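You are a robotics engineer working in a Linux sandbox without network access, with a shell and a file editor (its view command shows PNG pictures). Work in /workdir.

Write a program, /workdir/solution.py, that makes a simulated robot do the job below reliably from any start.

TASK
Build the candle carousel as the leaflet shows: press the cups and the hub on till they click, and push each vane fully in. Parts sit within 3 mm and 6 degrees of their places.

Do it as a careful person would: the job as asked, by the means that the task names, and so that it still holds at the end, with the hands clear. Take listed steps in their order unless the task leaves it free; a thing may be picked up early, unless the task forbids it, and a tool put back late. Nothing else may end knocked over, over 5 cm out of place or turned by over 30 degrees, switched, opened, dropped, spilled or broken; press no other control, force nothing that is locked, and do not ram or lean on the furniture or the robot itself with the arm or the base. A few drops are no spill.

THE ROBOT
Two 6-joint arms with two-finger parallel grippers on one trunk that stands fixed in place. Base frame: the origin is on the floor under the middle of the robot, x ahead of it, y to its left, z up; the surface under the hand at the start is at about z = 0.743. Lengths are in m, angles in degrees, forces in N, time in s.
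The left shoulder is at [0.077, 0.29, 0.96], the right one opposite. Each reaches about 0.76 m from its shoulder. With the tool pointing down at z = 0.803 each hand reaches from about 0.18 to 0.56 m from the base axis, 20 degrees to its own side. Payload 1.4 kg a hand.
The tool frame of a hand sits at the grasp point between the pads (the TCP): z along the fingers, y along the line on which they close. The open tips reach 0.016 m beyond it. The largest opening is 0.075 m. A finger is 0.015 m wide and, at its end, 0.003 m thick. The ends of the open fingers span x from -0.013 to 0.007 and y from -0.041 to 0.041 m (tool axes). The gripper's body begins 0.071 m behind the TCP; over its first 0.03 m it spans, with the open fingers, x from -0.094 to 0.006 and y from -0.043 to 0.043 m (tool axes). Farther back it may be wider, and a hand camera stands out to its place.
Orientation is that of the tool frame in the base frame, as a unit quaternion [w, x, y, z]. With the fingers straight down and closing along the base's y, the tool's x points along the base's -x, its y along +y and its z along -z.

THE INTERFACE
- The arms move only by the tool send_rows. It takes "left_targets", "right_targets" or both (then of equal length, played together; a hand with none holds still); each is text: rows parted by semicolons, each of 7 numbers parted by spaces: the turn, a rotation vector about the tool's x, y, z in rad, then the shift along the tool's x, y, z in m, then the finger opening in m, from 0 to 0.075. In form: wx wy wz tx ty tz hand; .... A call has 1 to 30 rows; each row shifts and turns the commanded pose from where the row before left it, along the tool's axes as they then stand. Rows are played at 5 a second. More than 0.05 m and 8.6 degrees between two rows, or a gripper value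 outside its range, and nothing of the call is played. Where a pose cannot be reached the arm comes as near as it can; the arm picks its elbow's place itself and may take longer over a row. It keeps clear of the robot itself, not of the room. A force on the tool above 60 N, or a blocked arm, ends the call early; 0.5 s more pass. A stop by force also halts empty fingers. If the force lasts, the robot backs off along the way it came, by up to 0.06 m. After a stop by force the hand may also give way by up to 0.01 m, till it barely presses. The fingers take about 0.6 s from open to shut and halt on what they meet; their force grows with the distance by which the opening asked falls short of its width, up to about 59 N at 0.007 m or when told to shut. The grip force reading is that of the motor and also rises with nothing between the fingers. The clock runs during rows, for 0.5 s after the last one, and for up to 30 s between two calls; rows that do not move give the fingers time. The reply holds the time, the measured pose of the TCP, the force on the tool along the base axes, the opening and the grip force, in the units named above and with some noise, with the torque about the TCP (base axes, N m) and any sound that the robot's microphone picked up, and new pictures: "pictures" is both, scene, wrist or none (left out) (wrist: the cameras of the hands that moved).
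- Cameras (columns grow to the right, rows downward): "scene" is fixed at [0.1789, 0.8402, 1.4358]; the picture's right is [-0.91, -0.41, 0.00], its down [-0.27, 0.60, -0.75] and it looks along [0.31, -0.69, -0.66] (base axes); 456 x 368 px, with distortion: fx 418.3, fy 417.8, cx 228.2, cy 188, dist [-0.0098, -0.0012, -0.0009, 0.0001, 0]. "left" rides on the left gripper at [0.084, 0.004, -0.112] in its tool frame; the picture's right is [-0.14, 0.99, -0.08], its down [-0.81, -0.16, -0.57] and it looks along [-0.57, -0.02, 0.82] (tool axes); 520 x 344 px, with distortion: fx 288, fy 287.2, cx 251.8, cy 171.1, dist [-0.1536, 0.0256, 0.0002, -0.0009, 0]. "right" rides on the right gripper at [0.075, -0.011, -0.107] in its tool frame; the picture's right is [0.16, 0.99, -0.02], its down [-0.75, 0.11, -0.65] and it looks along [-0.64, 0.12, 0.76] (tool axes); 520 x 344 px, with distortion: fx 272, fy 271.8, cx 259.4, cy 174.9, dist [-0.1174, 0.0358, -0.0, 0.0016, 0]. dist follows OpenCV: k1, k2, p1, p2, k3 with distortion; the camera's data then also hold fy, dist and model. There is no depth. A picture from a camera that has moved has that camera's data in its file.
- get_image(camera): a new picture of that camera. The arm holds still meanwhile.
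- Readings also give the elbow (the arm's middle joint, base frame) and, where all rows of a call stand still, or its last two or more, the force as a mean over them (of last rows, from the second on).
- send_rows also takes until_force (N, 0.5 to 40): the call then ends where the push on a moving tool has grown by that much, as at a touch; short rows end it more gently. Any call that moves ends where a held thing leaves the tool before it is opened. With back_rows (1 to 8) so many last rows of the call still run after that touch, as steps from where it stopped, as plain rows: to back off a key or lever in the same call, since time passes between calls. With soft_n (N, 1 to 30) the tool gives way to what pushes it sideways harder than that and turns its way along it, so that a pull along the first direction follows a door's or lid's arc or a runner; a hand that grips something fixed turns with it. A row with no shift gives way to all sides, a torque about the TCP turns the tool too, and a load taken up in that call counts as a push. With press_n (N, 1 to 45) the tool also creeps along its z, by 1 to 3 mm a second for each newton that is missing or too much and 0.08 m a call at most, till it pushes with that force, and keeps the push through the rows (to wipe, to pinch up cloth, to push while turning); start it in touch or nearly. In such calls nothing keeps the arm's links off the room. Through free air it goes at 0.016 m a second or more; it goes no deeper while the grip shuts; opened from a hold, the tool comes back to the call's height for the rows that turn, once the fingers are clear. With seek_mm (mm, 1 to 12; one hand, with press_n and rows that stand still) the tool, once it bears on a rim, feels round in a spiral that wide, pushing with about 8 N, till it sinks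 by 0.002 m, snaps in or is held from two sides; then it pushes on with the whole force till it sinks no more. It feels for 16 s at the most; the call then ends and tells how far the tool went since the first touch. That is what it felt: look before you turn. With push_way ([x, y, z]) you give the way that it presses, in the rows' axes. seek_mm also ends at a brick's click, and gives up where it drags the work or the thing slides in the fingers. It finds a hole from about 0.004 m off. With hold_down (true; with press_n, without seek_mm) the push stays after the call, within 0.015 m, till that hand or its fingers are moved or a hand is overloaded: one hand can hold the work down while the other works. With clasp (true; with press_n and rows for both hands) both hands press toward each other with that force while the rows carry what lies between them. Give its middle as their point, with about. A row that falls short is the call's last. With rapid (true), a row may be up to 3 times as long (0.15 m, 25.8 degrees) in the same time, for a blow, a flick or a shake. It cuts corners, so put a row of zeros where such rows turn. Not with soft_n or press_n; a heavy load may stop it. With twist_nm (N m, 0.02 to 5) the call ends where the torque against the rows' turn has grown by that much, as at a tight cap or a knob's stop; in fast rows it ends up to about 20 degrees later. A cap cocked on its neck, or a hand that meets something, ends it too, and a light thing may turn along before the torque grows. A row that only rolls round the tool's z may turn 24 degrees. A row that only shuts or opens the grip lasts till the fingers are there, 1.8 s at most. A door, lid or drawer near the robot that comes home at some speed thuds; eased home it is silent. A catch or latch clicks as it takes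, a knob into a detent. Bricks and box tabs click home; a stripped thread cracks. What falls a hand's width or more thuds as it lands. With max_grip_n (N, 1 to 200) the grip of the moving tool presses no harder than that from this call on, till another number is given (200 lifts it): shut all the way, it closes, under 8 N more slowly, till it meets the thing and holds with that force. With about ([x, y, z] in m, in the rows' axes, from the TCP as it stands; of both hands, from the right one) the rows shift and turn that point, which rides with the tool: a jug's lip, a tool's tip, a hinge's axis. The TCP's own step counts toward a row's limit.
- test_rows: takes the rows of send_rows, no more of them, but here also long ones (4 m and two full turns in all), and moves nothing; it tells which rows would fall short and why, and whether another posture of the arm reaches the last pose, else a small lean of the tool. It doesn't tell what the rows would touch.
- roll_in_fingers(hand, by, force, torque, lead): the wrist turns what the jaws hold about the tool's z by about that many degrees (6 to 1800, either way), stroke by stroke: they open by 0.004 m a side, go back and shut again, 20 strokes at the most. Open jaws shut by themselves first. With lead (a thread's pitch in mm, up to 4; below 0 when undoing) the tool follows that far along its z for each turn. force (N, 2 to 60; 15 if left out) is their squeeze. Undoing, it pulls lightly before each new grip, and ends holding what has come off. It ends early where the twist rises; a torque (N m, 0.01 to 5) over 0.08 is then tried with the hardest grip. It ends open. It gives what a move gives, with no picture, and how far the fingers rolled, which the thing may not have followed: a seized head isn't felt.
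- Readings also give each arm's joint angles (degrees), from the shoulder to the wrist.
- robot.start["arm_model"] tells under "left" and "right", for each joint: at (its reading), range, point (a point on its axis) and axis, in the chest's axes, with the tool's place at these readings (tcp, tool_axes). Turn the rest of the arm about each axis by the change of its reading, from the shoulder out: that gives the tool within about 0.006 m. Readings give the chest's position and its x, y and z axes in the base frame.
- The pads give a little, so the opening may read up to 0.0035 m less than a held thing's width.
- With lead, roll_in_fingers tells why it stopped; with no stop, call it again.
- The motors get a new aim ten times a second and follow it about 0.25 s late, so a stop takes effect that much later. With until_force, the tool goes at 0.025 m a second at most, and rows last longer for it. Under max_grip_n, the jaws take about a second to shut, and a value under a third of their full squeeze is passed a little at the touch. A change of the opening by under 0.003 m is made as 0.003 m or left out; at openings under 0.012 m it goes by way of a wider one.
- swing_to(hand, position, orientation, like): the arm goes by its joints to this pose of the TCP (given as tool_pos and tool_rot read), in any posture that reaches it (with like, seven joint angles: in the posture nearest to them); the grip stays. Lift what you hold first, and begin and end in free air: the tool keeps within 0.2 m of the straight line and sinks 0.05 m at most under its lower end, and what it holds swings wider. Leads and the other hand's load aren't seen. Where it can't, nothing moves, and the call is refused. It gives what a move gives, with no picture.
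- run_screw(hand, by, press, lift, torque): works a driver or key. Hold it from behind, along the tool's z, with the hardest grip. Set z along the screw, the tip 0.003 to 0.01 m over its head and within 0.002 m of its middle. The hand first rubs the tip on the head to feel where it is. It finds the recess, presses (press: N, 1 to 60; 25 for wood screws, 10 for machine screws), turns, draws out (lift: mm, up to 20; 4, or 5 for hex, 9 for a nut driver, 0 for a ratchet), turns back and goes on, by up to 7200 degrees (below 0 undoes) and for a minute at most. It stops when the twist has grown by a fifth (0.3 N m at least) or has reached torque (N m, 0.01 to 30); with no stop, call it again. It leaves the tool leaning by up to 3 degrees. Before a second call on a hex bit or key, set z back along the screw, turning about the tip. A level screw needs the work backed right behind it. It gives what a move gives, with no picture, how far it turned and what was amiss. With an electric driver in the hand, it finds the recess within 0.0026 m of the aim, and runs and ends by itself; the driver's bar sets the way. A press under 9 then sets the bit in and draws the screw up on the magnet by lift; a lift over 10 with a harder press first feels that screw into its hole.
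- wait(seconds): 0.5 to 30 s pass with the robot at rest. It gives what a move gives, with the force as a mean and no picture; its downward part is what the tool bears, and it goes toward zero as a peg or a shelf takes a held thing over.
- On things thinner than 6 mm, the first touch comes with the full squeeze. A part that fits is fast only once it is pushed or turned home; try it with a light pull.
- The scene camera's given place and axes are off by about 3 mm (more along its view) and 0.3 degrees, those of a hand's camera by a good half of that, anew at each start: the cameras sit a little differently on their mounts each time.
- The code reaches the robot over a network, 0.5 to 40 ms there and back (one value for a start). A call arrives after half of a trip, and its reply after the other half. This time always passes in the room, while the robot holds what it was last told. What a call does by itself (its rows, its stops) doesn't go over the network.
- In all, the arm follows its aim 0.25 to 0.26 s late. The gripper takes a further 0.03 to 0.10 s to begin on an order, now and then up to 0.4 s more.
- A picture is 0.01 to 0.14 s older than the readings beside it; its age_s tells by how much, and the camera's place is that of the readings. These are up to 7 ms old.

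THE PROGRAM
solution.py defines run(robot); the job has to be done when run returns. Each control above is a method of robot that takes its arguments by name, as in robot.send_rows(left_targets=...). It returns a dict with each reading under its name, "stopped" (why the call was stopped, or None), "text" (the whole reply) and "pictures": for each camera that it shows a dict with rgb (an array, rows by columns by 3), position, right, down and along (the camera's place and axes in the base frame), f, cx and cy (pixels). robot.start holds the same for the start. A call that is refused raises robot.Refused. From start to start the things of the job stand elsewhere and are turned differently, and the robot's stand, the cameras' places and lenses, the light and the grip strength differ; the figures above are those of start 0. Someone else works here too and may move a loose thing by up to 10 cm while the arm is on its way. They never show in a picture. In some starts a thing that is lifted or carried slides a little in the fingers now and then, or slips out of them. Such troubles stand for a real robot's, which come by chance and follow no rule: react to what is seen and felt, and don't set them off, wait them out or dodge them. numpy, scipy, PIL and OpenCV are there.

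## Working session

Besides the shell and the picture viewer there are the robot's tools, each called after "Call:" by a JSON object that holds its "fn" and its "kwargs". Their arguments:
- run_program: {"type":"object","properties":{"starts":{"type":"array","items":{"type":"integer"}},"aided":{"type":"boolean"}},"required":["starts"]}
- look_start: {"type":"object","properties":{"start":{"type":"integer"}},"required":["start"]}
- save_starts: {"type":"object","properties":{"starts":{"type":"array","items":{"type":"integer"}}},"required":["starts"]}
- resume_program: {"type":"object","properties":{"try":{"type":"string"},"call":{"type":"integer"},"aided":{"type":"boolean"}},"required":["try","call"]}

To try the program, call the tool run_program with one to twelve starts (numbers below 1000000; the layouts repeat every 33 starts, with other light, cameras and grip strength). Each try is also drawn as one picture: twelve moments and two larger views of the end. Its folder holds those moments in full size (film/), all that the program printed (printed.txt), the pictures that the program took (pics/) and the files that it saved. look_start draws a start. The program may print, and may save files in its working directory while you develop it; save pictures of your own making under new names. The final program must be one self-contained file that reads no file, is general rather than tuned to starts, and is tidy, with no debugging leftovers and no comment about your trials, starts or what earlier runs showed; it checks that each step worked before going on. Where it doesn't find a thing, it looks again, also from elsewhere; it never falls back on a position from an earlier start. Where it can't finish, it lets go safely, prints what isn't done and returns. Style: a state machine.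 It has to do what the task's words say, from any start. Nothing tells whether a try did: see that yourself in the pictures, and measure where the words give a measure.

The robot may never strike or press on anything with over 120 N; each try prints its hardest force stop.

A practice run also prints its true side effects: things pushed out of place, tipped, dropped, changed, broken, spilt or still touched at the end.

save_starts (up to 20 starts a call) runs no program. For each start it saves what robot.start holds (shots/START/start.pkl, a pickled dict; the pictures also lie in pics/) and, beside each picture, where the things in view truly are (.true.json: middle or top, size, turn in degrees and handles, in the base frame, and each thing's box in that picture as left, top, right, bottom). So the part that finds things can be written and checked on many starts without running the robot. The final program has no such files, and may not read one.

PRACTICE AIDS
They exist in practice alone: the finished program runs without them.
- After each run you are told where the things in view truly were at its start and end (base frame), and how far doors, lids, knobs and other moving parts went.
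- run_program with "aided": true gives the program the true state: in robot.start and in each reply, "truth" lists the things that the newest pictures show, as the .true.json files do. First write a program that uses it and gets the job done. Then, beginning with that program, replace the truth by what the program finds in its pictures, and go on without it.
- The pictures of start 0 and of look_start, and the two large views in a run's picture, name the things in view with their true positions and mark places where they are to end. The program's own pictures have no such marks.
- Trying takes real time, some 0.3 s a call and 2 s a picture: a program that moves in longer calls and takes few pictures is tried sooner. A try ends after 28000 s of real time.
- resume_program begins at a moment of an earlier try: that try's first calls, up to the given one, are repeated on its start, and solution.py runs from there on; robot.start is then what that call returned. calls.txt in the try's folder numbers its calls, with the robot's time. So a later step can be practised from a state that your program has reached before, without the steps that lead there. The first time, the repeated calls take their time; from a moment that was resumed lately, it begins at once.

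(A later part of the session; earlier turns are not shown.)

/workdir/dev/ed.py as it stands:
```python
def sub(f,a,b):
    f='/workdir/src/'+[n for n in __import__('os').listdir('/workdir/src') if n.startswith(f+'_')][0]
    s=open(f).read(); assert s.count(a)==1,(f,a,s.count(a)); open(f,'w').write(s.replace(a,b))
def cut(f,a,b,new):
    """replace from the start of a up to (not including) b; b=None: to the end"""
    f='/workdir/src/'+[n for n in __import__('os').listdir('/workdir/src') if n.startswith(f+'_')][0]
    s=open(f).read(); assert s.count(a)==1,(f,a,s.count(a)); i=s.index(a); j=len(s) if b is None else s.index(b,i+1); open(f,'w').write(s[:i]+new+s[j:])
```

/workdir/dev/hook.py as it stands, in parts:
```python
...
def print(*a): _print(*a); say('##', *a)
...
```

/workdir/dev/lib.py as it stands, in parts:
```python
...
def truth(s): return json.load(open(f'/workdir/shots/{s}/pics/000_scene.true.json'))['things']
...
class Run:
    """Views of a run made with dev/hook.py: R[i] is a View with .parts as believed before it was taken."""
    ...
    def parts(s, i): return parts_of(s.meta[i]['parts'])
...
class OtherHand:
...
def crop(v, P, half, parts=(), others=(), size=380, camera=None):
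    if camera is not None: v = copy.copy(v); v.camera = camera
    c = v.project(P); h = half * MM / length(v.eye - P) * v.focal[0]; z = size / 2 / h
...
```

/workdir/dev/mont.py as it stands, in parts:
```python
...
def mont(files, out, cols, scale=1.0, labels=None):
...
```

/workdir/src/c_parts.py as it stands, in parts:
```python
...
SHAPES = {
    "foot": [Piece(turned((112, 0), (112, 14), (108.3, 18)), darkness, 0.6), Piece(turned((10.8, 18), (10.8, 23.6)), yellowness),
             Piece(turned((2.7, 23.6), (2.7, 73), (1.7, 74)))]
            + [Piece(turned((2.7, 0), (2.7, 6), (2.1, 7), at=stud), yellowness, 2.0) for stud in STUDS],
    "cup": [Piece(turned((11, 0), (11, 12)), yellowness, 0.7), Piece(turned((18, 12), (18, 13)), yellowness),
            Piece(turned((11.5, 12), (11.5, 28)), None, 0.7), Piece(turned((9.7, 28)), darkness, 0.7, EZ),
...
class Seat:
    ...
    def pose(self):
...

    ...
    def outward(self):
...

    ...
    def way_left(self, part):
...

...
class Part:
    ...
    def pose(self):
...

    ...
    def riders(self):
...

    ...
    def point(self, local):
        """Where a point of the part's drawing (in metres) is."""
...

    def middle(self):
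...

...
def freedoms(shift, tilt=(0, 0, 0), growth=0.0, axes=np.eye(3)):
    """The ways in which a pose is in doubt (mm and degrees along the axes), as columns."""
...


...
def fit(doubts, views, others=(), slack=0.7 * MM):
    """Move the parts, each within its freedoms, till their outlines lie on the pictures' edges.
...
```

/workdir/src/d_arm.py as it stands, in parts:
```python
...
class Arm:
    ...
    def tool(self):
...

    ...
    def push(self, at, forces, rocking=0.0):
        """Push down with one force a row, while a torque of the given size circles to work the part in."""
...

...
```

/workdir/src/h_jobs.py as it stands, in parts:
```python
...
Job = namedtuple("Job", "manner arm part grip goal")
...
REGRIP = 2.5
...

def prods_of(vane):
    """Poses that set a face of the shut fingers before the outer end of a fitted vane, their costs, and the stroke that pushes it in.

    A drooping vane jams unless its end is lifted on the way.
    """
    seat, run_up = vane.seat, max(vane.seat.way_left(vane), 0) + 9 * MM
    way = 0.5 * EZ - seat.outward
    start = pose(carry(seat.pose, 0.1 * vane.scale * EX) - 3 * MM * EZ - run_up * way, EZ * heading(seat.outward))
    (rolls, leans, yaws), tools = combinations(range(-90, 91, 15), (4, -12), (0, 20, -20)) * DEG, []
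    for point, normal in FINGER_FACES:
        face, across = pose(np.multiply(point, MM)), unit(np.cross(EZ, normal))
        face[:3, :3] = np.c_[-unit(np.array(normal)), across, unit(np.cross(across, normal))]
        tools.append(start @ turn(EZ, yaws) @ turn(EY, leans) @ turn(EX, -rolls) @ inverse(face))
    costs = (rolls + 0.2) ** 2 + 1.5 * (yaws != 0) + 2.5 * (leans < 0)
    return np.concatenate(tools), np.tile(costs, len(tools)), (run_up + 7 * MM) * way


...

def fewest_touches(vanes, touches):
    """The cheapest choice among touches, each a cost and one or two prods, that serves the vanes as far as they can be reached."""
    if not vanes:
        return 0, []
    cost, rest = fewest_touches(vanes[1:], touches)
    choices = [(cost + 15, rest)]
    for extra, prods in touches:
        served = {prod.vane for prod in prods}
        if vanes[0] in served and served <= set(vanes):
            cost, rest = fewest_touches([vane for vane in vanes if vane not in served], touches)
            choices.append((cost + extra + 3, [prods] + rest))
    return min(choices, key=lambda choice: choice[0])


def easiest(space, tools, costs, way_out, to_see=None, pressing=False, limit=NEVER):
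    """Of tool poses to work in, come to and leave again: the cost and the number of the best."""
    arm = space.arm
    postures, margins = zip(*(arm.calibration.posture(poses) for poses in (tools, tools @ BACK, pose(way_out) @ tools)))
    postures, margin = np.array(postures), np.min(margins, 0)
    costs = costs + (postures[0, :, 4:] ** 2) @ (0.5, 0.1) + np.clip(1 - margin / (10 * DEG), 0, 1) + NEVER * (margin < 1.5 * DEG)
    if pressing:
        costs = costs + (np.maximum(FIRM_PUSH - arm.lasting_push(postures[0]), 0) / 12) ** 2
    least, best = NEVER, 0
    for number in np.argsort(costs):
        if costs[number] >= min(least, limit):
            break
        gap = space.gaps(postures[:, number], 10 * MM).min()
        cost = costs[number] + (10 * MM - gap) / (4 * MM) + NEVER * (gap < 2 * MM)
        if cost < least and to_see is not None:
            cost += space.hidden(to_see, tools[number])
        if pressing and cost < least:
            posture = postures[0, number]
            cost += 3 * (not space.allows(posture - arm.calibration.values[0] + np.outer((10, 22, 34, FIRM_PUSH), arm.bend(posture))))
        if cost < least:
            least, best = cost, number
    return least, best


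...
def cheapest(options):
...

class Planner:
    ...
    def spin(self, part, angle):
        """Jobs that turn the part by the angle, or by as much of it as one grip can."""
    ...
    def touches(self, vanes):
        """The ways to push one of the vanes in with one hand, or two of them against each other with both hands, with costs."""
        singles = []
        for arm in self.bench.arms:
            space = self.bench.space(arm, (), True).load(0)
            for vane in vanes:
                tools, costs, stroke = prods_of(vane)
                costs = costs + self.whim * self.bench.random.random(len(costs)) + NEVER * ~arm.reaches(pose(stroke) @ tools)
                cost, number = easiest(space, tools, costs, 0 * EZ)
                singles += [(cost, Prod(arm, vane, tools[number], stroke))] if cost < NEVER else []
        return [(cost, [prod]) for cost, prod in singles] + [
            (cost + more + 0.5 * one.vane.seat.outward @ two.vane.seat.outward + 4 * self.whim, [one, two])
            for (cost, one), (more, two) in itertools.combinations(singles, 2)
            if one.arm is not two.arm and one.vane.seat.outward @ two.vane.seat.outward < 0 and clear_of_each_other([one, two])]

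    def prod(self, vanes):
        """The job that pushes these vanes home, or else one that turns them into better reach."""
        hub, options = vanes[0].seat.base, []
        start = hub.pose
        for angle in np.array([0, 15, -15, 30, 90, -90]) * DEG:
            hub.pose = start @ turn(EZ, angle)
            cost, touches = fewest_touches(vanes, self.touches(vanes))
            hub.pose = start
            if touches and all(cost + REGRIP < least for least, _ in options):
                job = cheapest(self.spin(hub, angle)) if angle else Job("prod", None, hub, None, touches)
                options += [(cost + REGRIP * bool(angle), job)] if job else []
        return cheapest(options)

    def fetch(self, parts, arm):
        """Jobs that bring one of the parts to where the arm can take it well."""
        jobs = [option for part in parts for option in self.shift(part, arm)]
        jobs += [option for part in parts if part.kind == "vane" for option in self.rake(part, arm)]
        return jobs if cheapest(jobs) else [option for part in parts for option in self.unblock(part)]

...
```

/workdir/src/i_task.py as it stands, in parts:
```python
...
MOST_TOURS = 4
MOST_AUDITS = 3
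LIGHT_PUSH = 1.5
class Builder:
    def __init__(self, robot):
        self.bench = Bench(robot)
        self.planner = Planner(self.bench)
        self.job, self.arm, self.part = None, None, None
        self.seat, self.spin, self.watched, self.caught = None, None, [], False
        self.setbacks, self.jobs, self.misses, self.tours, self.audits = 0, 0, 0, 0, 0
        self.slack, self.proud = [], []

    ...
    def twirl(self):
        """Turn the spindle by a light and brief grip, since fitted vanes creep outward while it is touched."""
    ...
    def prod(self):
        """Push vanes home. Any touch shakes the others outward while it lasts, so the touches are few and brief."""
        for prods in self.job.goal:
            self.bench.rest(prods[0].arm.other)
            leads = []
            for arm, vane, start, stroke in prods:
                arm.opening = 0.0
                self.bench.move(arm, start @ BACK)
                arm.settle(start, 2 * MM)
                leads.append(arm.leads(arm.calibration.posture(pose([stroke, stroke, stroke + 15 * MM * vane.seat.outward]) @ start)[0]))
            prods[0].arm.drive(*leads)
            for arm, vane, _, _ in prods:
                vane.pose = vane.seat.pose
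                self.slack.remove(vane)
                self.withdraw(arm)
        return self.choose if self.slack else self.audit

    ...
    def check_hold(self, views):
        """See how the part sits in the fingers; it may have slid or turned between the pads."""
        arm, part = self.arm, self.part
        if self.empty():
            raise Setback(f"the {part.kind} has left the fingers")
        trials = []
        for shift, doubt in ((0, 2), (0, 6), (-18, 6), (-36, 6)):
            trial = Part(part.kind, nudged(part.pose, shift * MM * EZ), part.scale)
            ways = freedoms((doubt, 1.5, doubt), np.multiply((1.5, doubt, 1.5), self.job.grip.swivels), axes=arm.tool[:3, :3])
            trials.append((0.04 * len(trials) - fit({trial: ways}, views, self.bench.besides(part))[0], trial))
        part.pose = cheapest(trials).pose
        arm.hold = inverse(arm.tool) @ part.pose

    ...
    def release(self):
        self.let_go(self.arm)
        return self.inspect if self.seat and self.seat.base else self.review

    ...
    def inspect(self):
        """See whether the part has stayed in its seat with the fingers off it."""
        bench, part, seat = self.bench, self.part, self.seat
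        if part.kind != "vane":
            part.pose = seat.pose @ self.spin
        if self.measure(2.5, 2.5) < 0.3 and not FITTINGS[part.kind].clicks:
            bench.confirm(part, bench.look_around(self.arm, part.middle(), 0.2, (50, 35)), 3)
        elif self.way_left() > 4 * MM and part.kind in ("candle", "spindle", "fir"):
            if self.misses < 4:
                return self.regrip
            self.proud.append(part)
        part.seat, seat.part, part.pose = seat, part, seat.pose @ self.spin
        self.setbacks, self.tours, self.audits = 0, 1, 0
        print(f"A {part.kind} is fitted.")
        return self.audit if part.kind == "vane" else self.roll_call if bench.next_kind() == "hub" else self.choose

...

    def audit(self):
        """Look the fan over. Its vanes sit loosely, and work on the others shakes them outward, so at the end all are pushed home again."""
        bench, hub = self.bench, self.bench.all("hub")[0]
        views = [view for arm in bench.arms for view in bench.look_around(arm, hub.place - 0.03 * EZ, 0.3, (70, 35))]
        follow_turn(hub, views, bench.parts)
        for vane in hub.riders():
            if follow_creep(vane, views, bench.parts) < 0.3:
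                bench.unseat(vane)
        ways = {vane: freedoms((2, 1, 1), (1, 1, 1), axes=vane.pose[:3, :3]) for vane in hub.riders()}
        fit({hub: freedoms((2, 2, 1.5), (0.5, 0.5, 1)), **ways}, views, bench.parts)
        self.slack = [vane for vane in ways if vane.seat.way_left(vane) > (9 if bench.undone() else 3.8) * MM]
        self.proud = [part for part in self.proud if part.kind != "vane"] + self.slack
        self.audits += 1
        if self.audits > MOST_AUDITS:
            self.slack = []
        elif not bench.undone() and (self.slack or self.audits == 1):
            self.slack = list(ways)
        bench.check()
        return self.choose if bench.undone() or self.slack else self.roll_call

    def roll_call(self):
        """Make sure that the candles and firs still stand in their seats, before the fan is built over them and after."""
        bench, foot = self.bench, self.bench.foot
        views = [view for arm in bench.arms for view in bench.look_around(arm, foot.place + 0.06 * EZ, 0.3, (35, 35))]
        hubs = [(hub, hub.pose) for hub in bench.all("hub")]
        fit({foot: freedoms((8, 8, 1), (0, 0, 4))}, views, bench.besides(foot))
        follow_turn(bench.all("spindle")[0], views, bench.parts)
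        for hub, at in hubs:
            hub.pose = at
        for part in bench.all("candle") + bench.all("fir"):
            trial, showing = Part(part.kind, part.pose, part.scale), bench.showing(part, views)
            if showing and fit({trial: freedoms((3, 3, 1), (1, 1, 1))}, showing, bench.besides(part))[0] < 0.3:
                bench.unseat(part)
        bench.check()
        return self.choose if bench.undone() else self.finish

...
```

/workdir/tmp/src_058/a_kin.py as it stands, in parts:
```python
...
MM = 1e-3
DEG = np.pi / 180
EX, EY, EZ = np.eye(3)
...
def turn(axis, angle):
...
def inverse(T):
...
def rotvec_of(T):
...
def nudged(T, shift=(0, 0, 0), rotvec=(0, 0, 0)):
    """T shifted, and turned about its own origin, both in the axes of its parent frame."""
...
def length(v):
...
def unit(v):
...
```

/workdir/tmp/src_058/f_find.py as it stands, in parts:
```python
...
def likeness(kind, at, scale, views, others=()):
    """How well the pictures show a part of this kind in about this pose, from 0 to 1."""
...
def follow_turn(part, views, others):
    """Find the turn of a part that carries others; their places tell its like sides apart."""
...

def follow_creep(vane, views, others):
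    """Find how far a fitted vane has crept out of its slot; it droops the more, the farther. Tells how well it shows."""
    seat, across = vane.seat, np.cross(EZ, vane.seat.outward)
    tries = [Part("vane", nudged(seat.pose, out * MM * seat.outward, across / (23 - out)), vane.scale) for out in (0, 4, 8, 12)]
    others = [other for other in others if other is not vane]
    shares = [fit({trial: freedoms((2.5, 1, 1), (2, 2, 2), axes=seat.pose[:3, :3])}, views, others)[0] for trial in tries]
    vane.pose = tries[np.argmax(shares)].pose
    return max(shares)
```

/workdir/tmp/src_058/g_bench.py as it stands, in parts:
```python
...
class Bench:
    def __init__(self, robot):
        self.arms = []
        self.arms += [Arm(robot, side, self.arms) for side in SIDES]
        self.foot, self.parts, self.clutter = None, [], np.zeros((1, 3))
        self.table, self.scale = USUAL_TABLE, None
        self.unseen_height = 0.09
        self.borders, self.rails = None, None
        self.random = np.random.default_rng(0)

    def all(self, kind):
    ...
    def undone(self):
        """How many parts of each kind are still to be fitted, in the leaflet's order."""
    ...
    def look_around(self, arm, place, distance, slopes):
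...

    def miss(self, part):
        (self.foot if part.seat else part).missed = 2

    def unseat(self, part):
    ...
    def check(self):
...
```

```bash
cd /workdir/dev
cat > _e.py <<'EOF'
from ed import *
sub('h','''    costs = (rolls + 0.2) ** 2 + 1.5 * (yaws != 0) + 2.5 * (leans < 0)''','''    costs = (rolls + 0.2) ** 2 + 0.7 * (yaws != 0) + 0.9 * (leans < 0)''')
sub('h','def prods_of(vane):','def prods_of(vane, looseness):')
sub('h','''vane.seat, max(vane.seat.way_left(vane), 0) + 9 * MM''','''vane.seat, min(creep_of(vane) + 2 * looseness, 14 * MM) + 8 * MM''')
cut('h','def fewest_touches','def easiest','''def fewest_touches(vanes, touches, looseness):
    """The cheapest sequence of touches, each a cost and one or two prods, that serves the vanes as far as they can be reached.

    Each touch shakes the vanes that were served before it, so the loosest vane comes last.
    """
    if not vanes:
        return 0, []
    last = max(vanes, key=looseness)
    cost, rest = fewest_touches([vane for vane in vanes if vane is not last], touches, looseness)
    choices = [(cost + 25, rest)]
    for extra, prods in touches:
        others = [vane for vane in vanes if all(vane is not prod.vane for prod in prods)]
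        if last not in others and len(others) + len(prods) == len(vanes):
            cost, rest = fewest_touches(others, touches, looseness)
            choices.append((cost + extra + 3 + 2 * max(map(looseness, others), default=0) / MM, rest + [prods]))
    return min(choices, key=lambda choice: choice[0])


''')
sub('h','tools, costs, stroke = prods_of(vane)','tools, costs, stroke = prods_of(vane, self.bench.looseness(vane))')
cut('h','''        start = hub.pose
        for angle in np.array([0, 15''','''    def fetch''','''        start, risk = hub.pose, REGRIP + 30 * (max(map(creep_of, hub.riders())) > 9 * MM)
        for angle in np.array([0, 15, -15, 30, -30, 60, -60, 90]) * DEG:
            effort, least = bool(angle) * risk + abs(angle), min((cost for cost, _ in options), default=np.inf)
            if effort + 1.5 * len(vanes) < least:
                hub.pose = start @ turn(EZ, angle)
                cost, touches = fewest_touches(vanes, self.touches(vanes), self.bench.looseness)
                hub.pose = start
                if touches and effort + cost < least:
                    job = cheapest(self.spin(hub, angle)) if angle else Job("prod", None, hub, None, touches)
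                    options = [(effort + cost, job)] if job else options
        return options[0][1] if options else None

''')
sub('g','''        self.borders, self.rails = None, None
''','''        self.borders, self.rails, self.creeps = None, None, [[], [], []]
''')
sub('g','''    def miss(self, part):''','''    def measure_fan(self, hub):
        """Find where the hub and its vanes are, and note how far each vane has crept since it was last seen or pushed."""
        before = {vane: creep_of(vane) for vane in hub.riders()}
        views = [view for arm in self.arms for view in self.look_around(arm, hub.place - 0.03 * EZ, 0.3, (70, 35))]
        follow_turn(hub, views, self.parts)
        for vane in hub.riders():
            if follow_creep(vane, views, self.parts) < 0.3:
                self.unseat(vane)
        ways = {vane: freedoms((2, 1, 1), (1, 1, 1), axes=vane.pose[:3, :3]) for vane in hub.riders()}
        fit({hub: freedoms((2, 2, 1.5), (0.5, 0.5, 1)), **ways}, views, self.parts)
        for vane in ways:
            self.creeps_like(vane).append(min(creep_of(vane) - before[vane], 6 * MM))

    def creeps_like(self, vane):
        """The creeps noted for this vane's slot and for the opposite one, which holds alike."""
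        return self.creeps[vane.seat.base.seats.index(vane.seat) % 3]

    def looseness(self, vane):
        """How far one touch of the fan is likely to shake this vane outward."""
        return max(sum(self.creeps_like(vane)) + MM, 0) / (len(self.creeps_like(vane)) + 0.5)

    def miss(self, part):''')
sub('f','''def follow_creep(vane''','''def creep_of(vane):
    """How far a fitted vane is from where it rests when fully in; its seat is where it gets under a push."""
    return max(vane.seat.way_left(vane) - 1.5 * MM, 0)


def follow_creep(vane''')
cut('i','''    def audit(self):''','''    def roll_call''','''    def audit(self):
        """Look the fan over. Vanes that are close to falling out are pushed back at once, and at the end all are pushed home."""
        bench, hub = self.bench, self.bench.all("hub")[0]
        bench.measure_fan(hub)
        vanes, touches_ahead = hub.riders(), 1 if bench.undone() else 2
        self.proud = [part for part in self.proud if part.kind != "vane"] + [vane for vane in vanes if creep_of(vane) > 3 * MM]
        self.slack = [vane for vane in vanes if creep_of(vane) > max(10 * MM - touches_ahead * bench.looseness(vane), 5 * MM)]
        if self.prods >= (3 if bench.undone() else MOST_PRODS):
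            self.slack = []
        elif not bench.undone() and not self.slack and max(map(creep_of, vanes)) > (2.1 + 0.12 * self.prods) * MM:
            self.slack = vanes
        bench.check()
        return self.choose if bench.undone() or self.slack else self.roll_call

''')
sub('i','MOST_AUDITS = 3','MOST_PRODS = 8')
sub('i','self.tours, self.audits = 0, 0, 0, 0, 0','self.tours, self.prods = 0, 0, 0, 0, 0')
sub('i','self.tours, self.audits = 0, 1, 0','self.tours, self.prods = 0, 1, 0')
sub('i','''        for prods in self.job.goal:
''','''        self.prods += 1
        for prods in self.job.goal:
''')
sub('i','''        return self.inspect if self.seat and self.seat.base else self.review''','''        if self.seat and self.seat.base:
            return self.inspect
        return self.audit if self.part.kind == "hub" and self.part.riders() else self.review''')
sub('i','''for shift, doubt in ((0, 2), (0, 6), (-18, 6), (-36, 6)):''','''for shift, doubt in ((0, 2), (0, 6), (6, 3), (-6, 3), (-18, 6), (-36, 6)):''')
sub('i','trials.append((0.04 * len(trials) - fit(','trials.append((0.01 * doubt + 0.003 * abs(shift) - fit(')
EOF
python3 _e.py && grep -n "audits\|MOST_AUD" ../src/*.py; sed -n '/def prod(self, vanes)/,/def fetch/p' ../src/h_jobs.py
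```

```text
    def prod(self, vanes):
        """The job that pushes these vanes home, or else one that turns them into better reach."""
        hub, options = vanes[0].seat.base, []
        start, risk = hub.pose, REGRIP + 30 * (max(map(creep_of, hub.riders())) > 9 * MM)
        for angle in np.array([0, 15, -15, 30, -30, 60, -60, 90]) * DEG:
            effort, least = bool(angle) * risk + abs(angle), min((cost for cost, _ in options), default=np.inf)
            if effort + 1.5 * len(vanes) < least:
                hub.pose = start @ turn(EZ, angle)
                cost, touches = fewest_touches(vanes, self.touches(vanes), self.bench.looseness)
                hub.pose = start
                if touches and effort + cost < least:
                    job = cheapest(self.spin(hub, angle)) if angle else Job("prod", None, hub, None, touches)
                    options = [(effort + cost, job)] if job else options
        return options[0][1] if options else None

    def fetch(self, parts, arm):
```

```bash
cd /workdir/dev && cat > _e.py <<'EOF'
from ed import *
sub('i','trials.append((0.01 * doubt + 0.003 * abs(shift) - fit(','trials.append((0.04 * bool(trials) + 0.002 * abs(shift) - fit(')
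cut('h','''        hub, options = vanes[0].seat.base, []''','''    def fetch''','''        hub, least, best = vanes[0].seat.base, np.inf, None
        start, risk = hub.pose, REGRIP + 30 * (max(map(creep_of, hub.riders())) > 9 * MM)
        for angle in np.array([0, 15, -15, 30, -30, 60, -60, 90]) * DEG:
            effort = bool(angle) * risk + abs(angle)
            if effort + 1.5 * len(vanes) < least:
                hub.pose = start @ turn(EZ, angle)
                cost, touches = fewest_touches(vanes, self.touches(vanes), self.bench.looseness)
                hub.pose = start
                if touches and effort + cost < least:
                    job = cheapest(self.spin(hub, angle)) if angle else Job("prod", None, hub, None, touches)
                    least, best = (effort + cost, job) if job else (least, best)
        return best

''')
EOF
python3 _e.py && grep -n -A48 "^choose t194" ../runs/058_start119/dev.txt | cut -c1-220
```

```text
822:choose t1940 c1459 JOB carry left vane [576.5 317.8 755.1] -> [ 408.7 -118.8  968.6] pitch 16 cost 0.2
823-      fit confirm [339] vane 0.80 [-0.3  0.4 -0.7] [0.  0.  0.4]
824-      fit confirm [339, 340] vane 0.84 [-0.2 -0.3 -0.7] [ 0.   0.  -0.1]
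825-      fit confirm [339, 340, 341] vane 0.85 [-0.3 -0.  -0.1] [0. 0. 0.]
826-  approach t1960 c1472 miss [-0.4 -0.6 -0. ]
827-  grasp t1964 c1474 width 42.8 of 43.8
828-  lift t1967 c1476 
829-      fit check_hold [342] vane 0.61 [-0.8  0.8  0.6] [ 0.7 -0.3  0.8]
830-      fit check_hold [342] vane 0.61 [-0.7  1.   0.5] [ 0.7 -0.4  0.7]
831-      fit check_hold [342] vane 0.60 [-0.7  1.4 17.9] [ 0.9 -0.1  0.9]
832-      fit check_hold [342] vane 0.08 [ -3.1 -14.   10. ] [13.3 -4.2 -0.1]
833-  carry t1972 c1479 hold [-1.2  1.3 -3.8] [-0.5 -0.6 -0.7]
834-      fit check_hold [343, 344] vane 0.46 [ 2.7 -3.2 -1.4] [-0.8 -1.2  1.6]
835-      fit check_hold [343, 344] vane 0.46 [ 3.2 -4.2 -1.7] [-1.1 -1.3  1.8]
836-      fit check_hold [343, 344] vane 0.26 [10.5 -1.   9. ] [-2.6 -1.5  1.3]
837-      fit check_hold [343, 344] vane 0.23 [15.4  6.4 17.2] [-0.4  1.1  2.2]
838-      turn hub 0.1
839-      fit sight [343, 344] hub 0.80 [-0.2  0.2  0.2] [-0.   0.  -0.1]
840-  sight t1977 c1484 rel [47.2  1.9 -1.4] [-0.6  1.8  0.6]
841-      fit measure [345, 346] hub 0.82 [0.4 0.9 0.3] [ 0.   0.  -0.2] vane 0.45 [ 0.5 -1.5  0.7] [ 0.3 -1.   0.3]
842-    seen rel [31.4  1.4 -2.2] [-1.1  0.3  0. ]
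843-      fit measure [347, 348] hub 0.80 [ 0.9 -1.   0.2] [-0.  -0.  -0.8] vane 0.45 [ 0.1 -0.5  0. ] [-0.3 -0.9 -0.1]
844-    seen rel [25.2  1.4  0.7] [-0.4  1.2 -0.1]
845-      fit measure [349, 350] hub 0.79 [-0.3 -0.2  0. ] [-0.  -0.   0.6] vane 0.43 [ 0.1 -0.5 -0.1] [-0.1  0.1 -0.2]
846-    seen rel [24.8 -1.1 -1.1] [ 0.1 -0.9 -0.6]
847-  align t1991 c1507 rel [23.3  0.5  0.6] [ 0.2 -0.  -0.1]
848-      fit measure [351, 352] hub 0.79 [-0.4  0.3  0.1] [ 0.   0.  -0.1] vane 0.47 [0.6 0.3 0.6] [ 0.  -0.7  0.8]
849-    seen rel [13.1 -0.6  2.5] [-0.5  0.9  0.5]
850-  insert t1995 c1512 rel [13.1 -0.6  2.5] [-0.5  0.9  0.5]
851-      fit measure [353, 354] hub 0.73 [ 2.  -1.   0.7] [ 0.  -0.   1.5] vane 0.46 [0.8 0.4 0.3] [ 0.4 -0.9  1. ]
852-    seen rel [12.  -2.4 -0.9] [-0.8 -2.1  1.4]
853-    rub rel [12.  -2.4 -0.9] [-0.8 -2.1  1.4] rel [12.3  0.3  0.3] [-0.4  0.   0.1]
854-      fit measure [355, 356] hub 0.77 [ 0.9 -1.3 -0.2] [-0. -0. -1.] vane 0.45 [0.5 0.2 0.8] [-0.1 -0.8  0.5]
855-    seen rel [13.7  0.7  1.5] [-1.   1.4  0.9]
856-  slide_in t2005 c1522 rel [13.7  0.7  1.5] [-1.   1.4  0.9]
857-## The vane did not go home; trying again.
858-  back_out t2010 c1523 
859-      fit check_hold [357, 358] vane 0.34 [-0.5 -1.1 -3. ] [ 2.9 -0.9 -1.9]
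860-      fit check_hold [357, 358] vane 0.35 [ 2.9 -7.5 -5.5] [-1.  -2.  -1.2]
861-      fit check_hold [357, 358] vane 0.31 [ 8.1 -6.  10.1] [ 0.2 -4.3  0.3]
862-      fit check_hold [357, 358] vane 0.21 [10.  -1.8  5.6] [ 4.2  3.2 -3.6]
863-      turn hub 0.7
864-      fit sight [357, 358] hub 0.80 [-0.4  0.3 -0.3] [ 0.  -0.   0.3]
865-  sight t2013 c1528 rel [47.8  1.3 -0.1] [-3.8 -1.1 -0.8]
866-      fit measure [359, 360] hub 0.77 [ 0.2 -0.1 -0.4] [-0.   0.  -0.1] vane 0.43 [-1.7  1.8  1. ] [-3.1  5.1 -0.5]
867-    seen rel [34.9  1.6  1.5] [ 5.7 -1.5  0.6]
868-      fit measure [361, 362] hub 0.76 [0.  0.5 0.4] [ 0.   0.  -0.1] vane 0.39 [-0.9  0.2  0.1] [-0.8  0.9 -0.1]
869-    seen rel [25.1  1.1 -0.3] [1.  0.2 0. ]
870-  align t2023 c1543 rel [23.9  0.   0.6] [ 0.  0. -0.]
```

```bash
cd /workdir/dev && cat > _t.py <<'EOF'
from lib import *
R=Run('058_start119')
for ids in ([343,344],[357,358]):
    V=[R[i] for i in ids]; P=R.parts(ids[1]); part=min((p for p in P if p.kind=='vane' and not p.seat),key=lambda p:length(p.middle()-V[0].tool[:3,3]))
    T=V[0].truth; T=T.get('things') if isinstance(T,dict) else T
    others=[p for p in P if p is not part]+[OtherHand(V)]
    for shift,doubt in ((0, 2), (0, 6), (6, 3), (-6, 3), (6,6),(-6,6),(-18, 6), (-36, 6)):
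      for slack in (.7,1.5):
        trial=Part('vane',nudged(part.pose,shift*MM*EZ),part.scale)
        s=fit({trial:freedoms((doubt,1.5,doubt),(1.5,doubt,1.5),axes=V[0].tool[:3,:3])},V,others,slack*MM)[0]
        print(shift,doubt,slack,'%.2f'%s,(trial.place-part.place)/MM,rotvec_of(trial.pose@inverse(part.pose))/DEG,[round(likeness('vane',trial.pose,trial.scale,[v],others),2) for v in V])
EOF
OMP_NUM_THREADS=1 timeout 300 python3 _t.py
```

```text
0 2 0.7 0.46 [ 2.71 -3.2  -1.42] [-0.82 -1.18  1.59] [np.float64(0.63), np.float64(0.4)]
0 2 1.5 0.50 [ 2.42 -1.89 -0.11] [-0.75 -1.27  1.29] [np.float64(0.64), np.float64(0.39)]
0 6 0.7 0.46 [ 3.21 -4.16 -1.67] [-1.07 -1.26  1.78] [np.float64(0.62), np.float64(0.4)]
0 6 1.5 0.49 [ 3.23 -3.31 -0.51] [-1.01 -1.26  1.45] [np.float64(0.63), np.float64(0.41)]
6 3 0.7 0.46 [ 2.9  -4.42 -1.09] [-0.87 -1.39  1.89] [np.float64(0.62), np.float64(0.4)]
6 3 1.5 0.49 [ 2.12 -3.54  1.21] [-0.75 -1.4   1.36] [np.float64(0.63), np.float64(0.39)]
-6 3 0.7 0.45 [ 3.78 -5.37 -2.06] [-2.45 -1.77  0.69] [np.float64(0.61), np.float64(0.39)]
-6 3 1.5 0.46 [ 3.94 -4.21 -2.39] [-2.72 -1.55  0.71] [np.float64(0.61), np.float64(0.4)]
6 6 0.7 0.45 [ 3.16 -5.26 -1.31] [-1.63 -1.12  1.78] [np.float64(0.61), np.float64(0.4)]
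6 6 1.5 0.49 [ 2.34 -4.81  0.58] [-1.35 -1.06  1.4 ] [np.float64(0.63), np.float64(0.41)]
-6 6 0.7 0.46 [ 3.81 -5.44 -2.04] [-2.24 -1.97  0.65] [np.float64(0.61), np.float64(0.4)]
-6 6 1.5 0.49 [ 4.28 -2.31 -1.77] [-1.15 -1.32  1.44] [np.float64(0.63), np.float64(0.4)]
-18 6 0.7 0.26 [10.53 -1.03 -9.04] [-2.57 -1.52  1.33] [np.float64(0.28), np.float64(0.4)]
-18 6 1.5 0.26 [ 9.53 -0.79 -8.37] [-2.54 -1.4   1.03] [np.float64(0.27), np.float64(0.41)]
-36 6 0.7 0.23 [ 15.36   6.41 -18.79] [-0.4   1.14  2.19] [np.float64(0.25), np.float64(0.26)]
-36 6 1.5 0.24 [ 15.14   4.77 -19.83] [-0.41  0.87  2.14] [np.float64(0.25), np.float64(0.25)]
0 2 0.7 0.34 [-0.46 -1.06 -3.02] [ 2.88 -0.91 -1.87] [np.float64(0.55), np.float64(0.26)]
0 2 1.5 0.36 [-0.51  1.09 -2.63] [ 2.58  1.15 -1.31] [np.float64(0.61), np.float64(0.26)]
0 6 0.7 0.35 [ 2.88 -7.49 -5.45] [-0.95 -2.   -1.19] [np.float64(0.45), np.float64(0.32)]
0 6 1.5 0.37 [ 2.32 -6.71 -4.45] [-0.96 -1.83 -1.38] [np.float64(0.45), np.float64(0.31)]
6 3 0.7 0.30 [ 0.51  9.28 13.06] [-2.67 -0.69  3.37] [np.float64(0.38), np.float64(0.27)]
6 3 1.5 0.31 [-0.02  9.19 13.12] [-2.74 -0.65  2.49] [np.float64(0.4), np.float64(0.26)]
-6 3 0.7 0.38 [ 1.83 -5.66 -5.78] [-2.43  0.18 -2.07] [np.float64(0.47), np.float64(0.32)]
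-6 3 1.5 0.38 [ 1.7  -4.55 -5.59] [-2.49  0.31 -2.09] [np.float64(0.47), np.float64(0.31)]
6 6 0.7 0.32 [ 0.41 13.9  16.83] [-5.19 -0.82  2.65] [np.float64(0.44), np.float64(0.29)]
6 6 1.5 0.34 [-0.25 14.21 17.35] [-5.25 -0.68  2.23] [np.float64(0.45), np.float64(0.27)]
-6 6 0.7 0.38 [ 2.16 -6.14 -5.85] [-2.46  0.09 -1.92] [np.float64(0.47), np.float64(0.32)]
-6 6 1.5 0.38 [ 2.12 -5.17 -5.71] [-2.54  0.29 -2.02] [np.float64(0.47), np.float64(0.32)]
-18 6 0.7 0.31 [ 8.05 -5.98 -7.94] [ 0.2 -4.3  0.3] [np.float64(0.38), np.float64(0.35)]
-18 6 1.5 0.32 [ 9.42 -5.28 -9.43] [ 0.02 -3.94  1.04] [np.float64(0.29), np.float64(0.36)]
-36 6 0.7 0.21 [  9.99  -1.81 -30.37] [ 4.16  3.24 -3.58] [np.float64(0.22), np.float64(0.25)]
-36 6 1.5 0.21 [ 22.66   1.71 -15.54] [-3.18 -7.    6.27] [np.float64(0.16), np.float64(0.28)]
```

```bash
cd /workdir/dev && cat zv.py; cat > _t.py <<'EOF'
from lib import *
R=Run('058_start119'); ims=[]
for ids in ([343,344],[349,350]):
    V=[R[i] for i in ids]; P=R.parts(ids[1]+1); Q=R.parts(ids[1])
    for PP in (Q,):
      part=min((p for p in PP if p.kind=='vane' and not p.seat),key=lambda p:length(p.middle()-V[0].tool[:3,3])); hub=[p for p in PP if p.kind=='hub'][0]
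      others=[p for p in PP if p is not part]+[OtherHand(V)]
      for v in V: ims.append(crop(v,part.point([.035,0,0]),70,[part,hub],others,600))
      T=V[0].truth; T=T.get('things') if isinstance(T,dict) else T
      t=min((t for t in T if 'vane' in t['name']),key=lambda t:length(np.array(t['centre'])-part.middle())); print(t['centre'],part.point([.05,0,0])*1000,[t['centre'] for t in T if 'hub' in t['name']],hub.point([0,0,.026])*1000)
mont(ims,2,'/workdir/tmp/a.png') if mont.__code__.co_argcount>2 else cv2.imwrite('/workdir/tmp/a.png',mont(ims,2))
EOF
cat mont.py; OMP_NUM_THREADS=1 timeout 300 python3 _t.py
```

```text
# zv.py RUN i j ...: crops round the held vane, as believed when the view was taken
from lib import *
R=Run(sys.argv[1]); ids=[int(x) for x in sys.argv[2:]]; ims=[]
for i in ids:
    P=R.parts(i); c=max((p for p in P if p.kind=='vane' and not p.seat),key=lambda p:p.place[2])
    ims.append(crop(R[i],c.point((.04,0,0)),60,[c],size=500))
mont(ims,'a',3,1,['%d %s'%(i,R[i].side) for i in ids])
import sys, cv2, numpy as np
def mont(files, out, cols, scale=1.0, labels=None):
    ims=[cv2.imread(f) if isinstance(f,str) else f for f in files]
    ims=[cv2.resize(i,None,fx=scale,fy=scale,interpolation=cv2.INTER_CUBIC if scale>1 else cv2.INTER_AREA) for i in ims]
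    h=max(i.shape[0] for i in ims); w=max(i.shape[1] for i in ims)
    rows=(len(ims)+cols-1)//cols
    M=np.zeros((rows*h,cols*w,3),np.uint8)
    for k,i in enumerate(ims):
        r,c=divmod(k,cols); M[r*h:r*h+i.shape[0],c*w:c*w+i.shape[1]]=i
        t=labels[k] if labels else (files[k][-28:] if isinstance(files[k],str) else str(k))
        cv2.putText(M,t,(c*w+3,r*h+12),0,0.42,(0,0,0),3);cv2.putText(M,t,(c*w+3,r*h+12),0,0.42,(0,255,255),1)
    cv2.imwrite(out if '.' in out else '/workdir/tmp/%s.png'%out,M)
if __name__=='__main__':
    mont(sys.argv[4:],sys.argv[1],int(sys.argv[2]),float(sys.argv[3]))
[0.333, -0.051, 0.97] [332.86 -50.37 969.03] [] [ 420.09 -129.49  980.78]
[0.354, -0.06, 0.971] [355.37 -65.83 967.04] [] [ 421.36 -128.92  981.03]Traceback (most recent call last):
  File "/workdir/dev/_t.py", line 11, in <module>
    mont(ims,2,'/workdir/tmp/a.png') if mont.__code__.co_argcount>2 else cv2.imwrite('/workdir/tmp/a.png',mont(ims,2))
    ~~~~^^^^^^^^^^^^^^^^^^^^^^^^^^^^
  File "/workdir/dev/mont.py", line 6, in mont
    rows=(len(ims)+cols-1)//cols
          ~~~~~~~~^~~~~
TypeError: unsupported operand type(s) for +: 'int' and 'str'
```

```bash
cd /workdir/dev && sed -i "s#^mont(ims.*#mont(ims,'a',2)#" _t.py && OMP_NUM_THREADS=1 timeout 300 python3 _t.py
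```

```text
[0.333, -0.051, 0.97] [332.86 -50.37 969.03] [] [ 420.09 -129.49  980.78]
[0.354, -0.06, 0.971] [355.37 -65.83 967.04] [] [ 421.36 -128.92  981.03]
```

View /workdir/tmp/a.png

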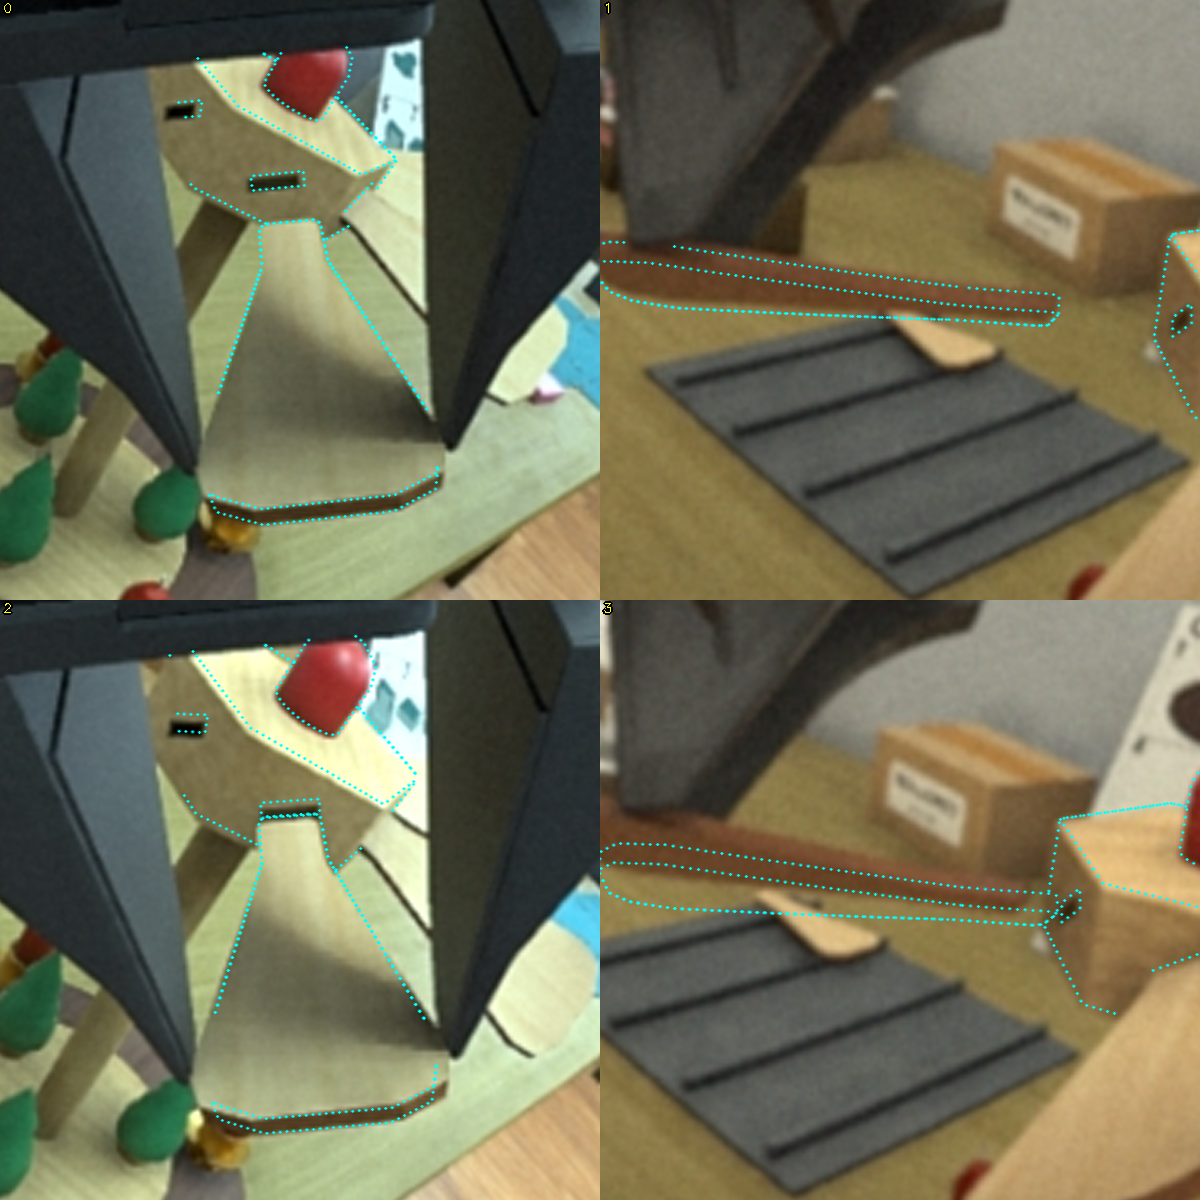

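```bash
cd /workdir/dev && cat > _t.py <<'EOF'
from lib import *
import re
rows={}
for run in sorted(glob.glob('/workdir/runs/05[48]_*')):
    run=run.split('/')[-1]; R=Run(run); L=open(R.dir+'/dev.txt').read().split('\n')
    for n,l in enumerate(L):
        m=re.match(r'\s+fit measure \[(\d+), (\d+)\] hub .* vane',l)
        if not m or not L[n+2].startswith('  align'): continue
        ids=[int(m[1]),int(m[2])]; V=[R[i] for i in ids]; out=[]
        T=[t for v in V for t in (v.truth.get('things') if isinstance(v.truth,dict) else v.truth)]
        for cue,w in ((lightness,1),(None,0.5),(darkness,1)):
            for p in SHAPES['vane']:
                if p.facing is not None and p.facing[2]<0: p.cue,p.weight=cue,w
            P=R.parts(ids[1]); part=min((p for p in P if p.kind=='vane' and not p.seat),key=lambda p:length(p.middle()-V[0].tool[:3,3])); hub=[p for p in P if p.kind=='hub'][0]
            for d in (3,1.5): s=fit({hub:freedoms((1.5,1.5,1),(0,0,1.5)),part:freedoms([d]*3,[1.5]*3)},V,P+[OtherHand(V)],1.5*MM)
            t=min((t for t in T if 'vane' in t['name']),key=lambda t:length(np.array(t['centre'])-part.middle()))
            out.append((s[1],(part.point([.05,0,0])-t['centre'])/MM))
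        under=np.arcsin(unit(V[1].eye-part.middle())@part.pose[:3,2])/DEG
        print(run[-3:],ids,'%4.0f'%under,*['%.2f %s'%(s,np.round(e,1)) for s,e in out[:3 if under<-5 else 1]],flush=True); R.cache.clear()
EOF
OMP_NUM_THREADS=1 timeout 550 python3 _t.py
```

```text
111 [223, 224]  -25 0.58 [-2.3  0.  -0.2] 0.70 [-2.3  0.  -0.2] 0.55 [-2.4  0.  -0.2]
111 [255, 256]   52 0.67 [-2.2  0.1 -0.9]
111 [293, 294]   -4 0.89 [-2.   0.2 -1.2]
111 [329, 330]   40 0.66 [-1.7  0.5 -1.9]
111 [383, 384]   -5 0.90 [-2.   1.4 -1.2]
111 [425, 426]  -24 0.50 [-2.8 -0.4 -0.9] 0.75 [-2.7 -0.4 -1. ] 0.71 [-2.6 -0.5 -1. ]
112 [213, 214]   10 0.57 [-1.3  1.7  1.3]
112 [223, 224]   20 0.57 [-1.   1.5 -0.2]
112 [250, 251]  -13 0.70 [-0.9  1.3  0.6] 0.72 [-0.9  1.3  0.6] 0.52 [-0.9  1.3  0.6]
112 [290, 291]   40 0.90 [-1.   1.3  1.5]
112 [318, 319]   -4 0.77 [-0.7  1.7  0.1]
112 [360, 361]  -14 0.59 [-1.   1.3  1.4] 0.70 [-1.   1.3  1.5] 0.58 [-1.   1.3  1.4]
112 [400, 401]  -13 0.55 [-0.6  1.3  0.5] 0.78 [-0.6  1.3  0.5] 0.72 [-0.5  1.3  0.5]
113 [233, 234]  -14 0.51 [-0.8 -0.1  1.4] 0.70 [-0.7 -0.2  1.4] 0.63 [-0.7 -0.2  1.5]
113 [260, 261]    6 0.58 [-1.1 -0.2  0.2]
113 [300, 301]   30 0.76 [-0.2 -0.8  1.6]
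113 [324, 325]  -23 0.58 [-0.7 -0.2 -0.1] 0.76 [-0.7 -0.2 -0.1] 0.66 [-0.7 -0.2 -0.1]
113 [355, 356]  -22 0.53 [-0.3 -0.3  0.7] 0.73 [-0.2 -0.4  0.7] 0.67 [-0.1 -0.5  0.6]
113 [388, 389]  -13 0.55 [-1.  -0.4 -0.2] 0.77 [-0.9 -0.4 -0.2] 0.74 [-0.9 -0.4 -0.2]
114 [207, 208]  -10 0.58 [-0.9  1.4  0.9] 0.66 [-0.9  1.4  0.9] 0.56 [-0.9  1.5  0.9]
114 [231, 232]  -23 0.53 [-1.9  0.3 -0.4] 0.73 [-1.8  0.2 -0.4] 0.68 [-1.7  0.2 -0.4]
114 [260, 261]  -22 0.57 [-0.7 -0.8 -0.6] 0.77 [-0.7 -0.8 -0.6] 0.68 [-0.7 -1.  -0.7]
114 [290, 291]  -22 0.70 [-1.9 -0.3 -0.4] 0.82 [-1.8 -0.3 -0.5] 0.62 [-1.6 -0.3 -0.5]
114 [324, 325]  -13 0.57 [-1.4  1.6  0.9] 0.85 [-1.3  1.5  0.8] 0.84 [-1.2  1.2  0.8]
114 [360, 361]   53 0.70 [-0.9  0.2 -0.3]
114 [380, 381]  -12 0.67 [-1.6 -0.  -0.3] 0.75 [-1.6  0.  -0.3] 0.60 [-1.6  0.  -0.3]
114 [421, 422]  -12 0.57 [-0.7  1.1  0.1] 0.83 [-0.7  0.9  0.1] 0.81 [-0.6  0.9  0.1]
114 [467, 468]   45 0.77 [-2.5  0.8 -0.1]
114 [528, 529]   54 0.69 [-1.9 -0.2  0.3]
114 [568, 569]   55 0.77 [-2.1  0.4 -0.1]
115 [242, 243]  -15 0.43 [ 3.2 -3.2 -3.2] 0.54 [ 2.8 -2.7 -2.9] 0.70 [-0.9  2.1 -0.2]
115 [268, 269]  -11 0.71 [-1.5  1.7 -0.4] 0.79 [-1.5  1.7 -0.4] 0.65 [-1.4  1.8 -0.5]
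115 [319, 320]    2 0.65 [-1.7  0.3  0.3]
115 [347, 348]    3 0.65 [-2.6  0.7  0.3]
115 [376, 377]   32 0.84 [-0.4  1.  -0.1]
116 [196, 197]  -13 0.67 [-0.1 -1.   0.7] 0.74 [-0.  -1.   0.7] 0.54 [-0.  -1.   0.7]
116 [232, 233]   55 0.63 [-0.8  1.4 -0.1]
116 [257, 258]  -13 0.56 [-1.8  1.4  0.8] 0.84 [-1.7  1.1  0.8] 0.79 [-1.6  1.   0.8]
116 [281, 282]  -13 0.56 [-1.1  1.7  1.4] 0.84 [-1.1  1.6  1.4] 0.79 [-1.1  1.6  1.4]
116 [309, 310]  -16 0.53 [-1.2  0.5  0.7] 0.82 [-1.2  0.5  0.7] 0.79 [-1.2  0.4  0.7]
116 [319, 320]   -6 0.78 [-1.3  1.5  1.1] 0.78 [-1.3  1.5  1.1] 0.78 [-1.3  1.5  1.1]
116 [357, 358]  -12 0.54 [-0.9  0.8  0.9] 0.82 [-0.9  0.9  1. ] 0.80 [-0.9  0.9  1. ]
117 [213, 214]  -10 0.68 [-2.3  0.  -0.7] 0.73 [-2.3  0.  -0.7] 0.58 [-2.3  0.1 -0.7]
117 [237, 238]  -14 0.57 [-1.9  0.8 -0.6] 0.82 [-1.8  0.7 -0.6] 0.77 [-1.8  0.6 -0.7]
117 [284, 285]    2 0.62 [-3.1 -0.3  0.6]
117 [294, 295]    2 0.65 [-2.4  0.   0.3]
117 [318, 319]    3 0.64 [-2.9 -0.2 -0.5]
117 [328, 329]    3 0.60 [-2.4 -0.6 -0.2]
117 [357, 358]    4 0.58 [-2.2  0.1 -0.3]
118 [198, 199]  -13 0.62 [-0.7 -0.1  1.2] 0.70 [-0.7 -0.1  1.2] 0.53 [-0.6 -0.1  1.1]
118 [218, 219]   53 0.82 [-1.7  0.6 -0.1]
118 [249, 250]   -3 0.73 [-0.4  0.4  0.4]
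118 [275, 276]   -3 0.70 [-0.9  0.8  0.3]
118 [301, 302]   -4 0.75 [0.  0.8 1.1]
118 [340, 341]   21 0.77 [-0.1  0.3  0.6]
119 [209, 210]  -12 0.64 [-2.1 -1.1 -0.7] 0.69 [-2.1 -1.  -0.7] 0.54 [-2.2 -1.  -0.7]
119 [241, 242]   55 0.69 [-1.   1.  -0.1]
119 [286, 287]  -12 0.51 [-1.6  0.5  0.1] 0.68 [-1.5  0.6  0.1] 0.60 [-1.5  0.6  0.1]
119 [314, 315]  -13 0.53 [-1.2  1.   0.2] 0.77 [-1.2  1.   0.2] 0.75 [-1.1  1.   0.2]
119 [349, 350]  -15 0.44 [ 1.8 -6.8 -4.8] 0.51 [ 0.8 -5.  -2.7] 0.73 [-1.4  0.5  0.3]
119 [361, 362]  -23 0.45 [-0.9 -1.  -0.2] 0.72 [-1.3  0.5  0.1] 0.68 [-1.2  0.2  0.1]
119 [373, 374]   -9 0.56 [-0.7  1.5  0.2] 0.74 [-0.7  1.5  0.2] 0.69 [-0.8  1.5  0.2]
119 [453, 454]  -22 0.56 [-1.3  0.9  1.1] 0.90 [-1.2  0.9  1. ] 0.88 [-1.2  0.6  1. ]
125 [246, 247]  -16 0.55 [-1.2 -0.4  1.3] 0.75 [-1.3 -0.3  1.4] 0.68 [-1.4 -0.3  1.4]
125 [271, 272]  -14 0.65 [-2.4 -1.2  0.9] 0.70 [-2.4 -1.2  0.9] 0.52 [-2.4 -1.2  0.9]
125 [300, 301]  -13 0.62 [-1.4 -0.4  0.5] 0.91 [-1.3 -0.4  0.4] 0.83 [-1.3 -0.5  0.5]
125 [324, 325]  -13 0.58 [-1.9 -0.9  1.3] 0.87 [-2.  -0.9  1.3] 0.79 [-1.9 -1.   1.3]
125 [385, 386]  -13 0.57 [-1.5  1.   1.6] 0.83 [-1.4  0.9  1.6] 0.77 [-1.5  0.9  1.6]
125 [435, 436]  -13 0.63 [-2.1 -0.4  0.7] 0.79 [-2.1 -0.4  0.7] 0.62 [-2.1 -0.4  0.7]
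128 [229, 230]  -12 0.55 [-0.8  0.6  1.9] 0.64 [-0.8  0.6  1.9] 0.55 [-0.8  0.7  1.9]
128 [255, 256]   56 0.83 [-1.2  0.   2.2]
128 [286, 287]   51 0.87 [-1.4  0.2  2.2]
128 [310, 311]  -13 0.55 [-1.3  1.   1.3] 0.70 [-1.3  0.9  1.3] 0.61 [-1.3  0.9  1.3]
128 [343, 344]  -13 0.52 [-0.9 -0.4  1.3] 0.77 [-0.9 -0.4  1.3] 0.74 [-0.9 -0.3  1.5]
128 [374, 375]  -13 0.58 [-1.3  1.1  0.9] 0.84 [-1.2  1.1  0.9] 0.83 [-1.2  0.9  0.8]
131 [204, 205]    7 0.62 [-1.4 -0.3  0.4]
131 [238, 239]  -14 0.52 [-0.6  1.1  0.8] 0.75 [-0.6  1.   0.8] 0.69 [-0.5  1.   0.8]
131 [290, 291]    6 0.67 [-1.2  0.1  1.6]
137 [227, 228]  -14 0.66 [-0.5 -1.  -0.5] 0.69 [-0.6 -1.  -0.5] 0.50 [-0.6 -1.  -0.5]
137 [252, 253]   -4 0.63 [-2.6 -1.5 -0.5]
137 [281, 282]  -23 0.50 [-2.3  0.9 -1.3] 0.72 [-2.2  0.8 -1.3] 0.68 [-1.9  0.4 -1.3]
137 [307, 308]  -14 0.56 [-1.   0.4  0.2] 0.81 [-1.   0.3  0.2] 0.81 [-1.   0.3  0.2]
137 [340, 341]  -13 0.57 [-1.2  0.2 -0.2] 0.82 [-1.1  0.1 -0.2] 0.82 [-1.1  0.1 -0.2]
137 [380, 381]  -24 0.58 [-1.7 -0.5 -0.3] 0.84 [-1.2 -0.9 -0.7] 0.80 [-1.2 -0.9 -0.7]
138 [225, 226]  -12 0.52 [-1.8  1.1  1.7] 0.67 [-1.8  1.1  1.6] 0.61 [-1.7  1.1  1.6]
138 [256, 257]  -22 0.56 [-0.8 -0.3  1.4] 0.80 [-0.8 -0.3  1.4] 0.75 [-0.7 -0.4  1.4]
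138 [288, 289]   52 0.83 [-1.1  2.   1.9]
138 [318, 319]  -22 0.51 [-1.1 -0.1  0.6] 0.70 [-1.2 -0.1  0.7] 0.64 [-1.1 -0.3  0.7]
138 [398, 399]  -22 0.51 [-1.4  0.8  1.7] 0.73 [-1.3  0.8  1.7] 0.69 [-1.3  0.7  1.7]
```

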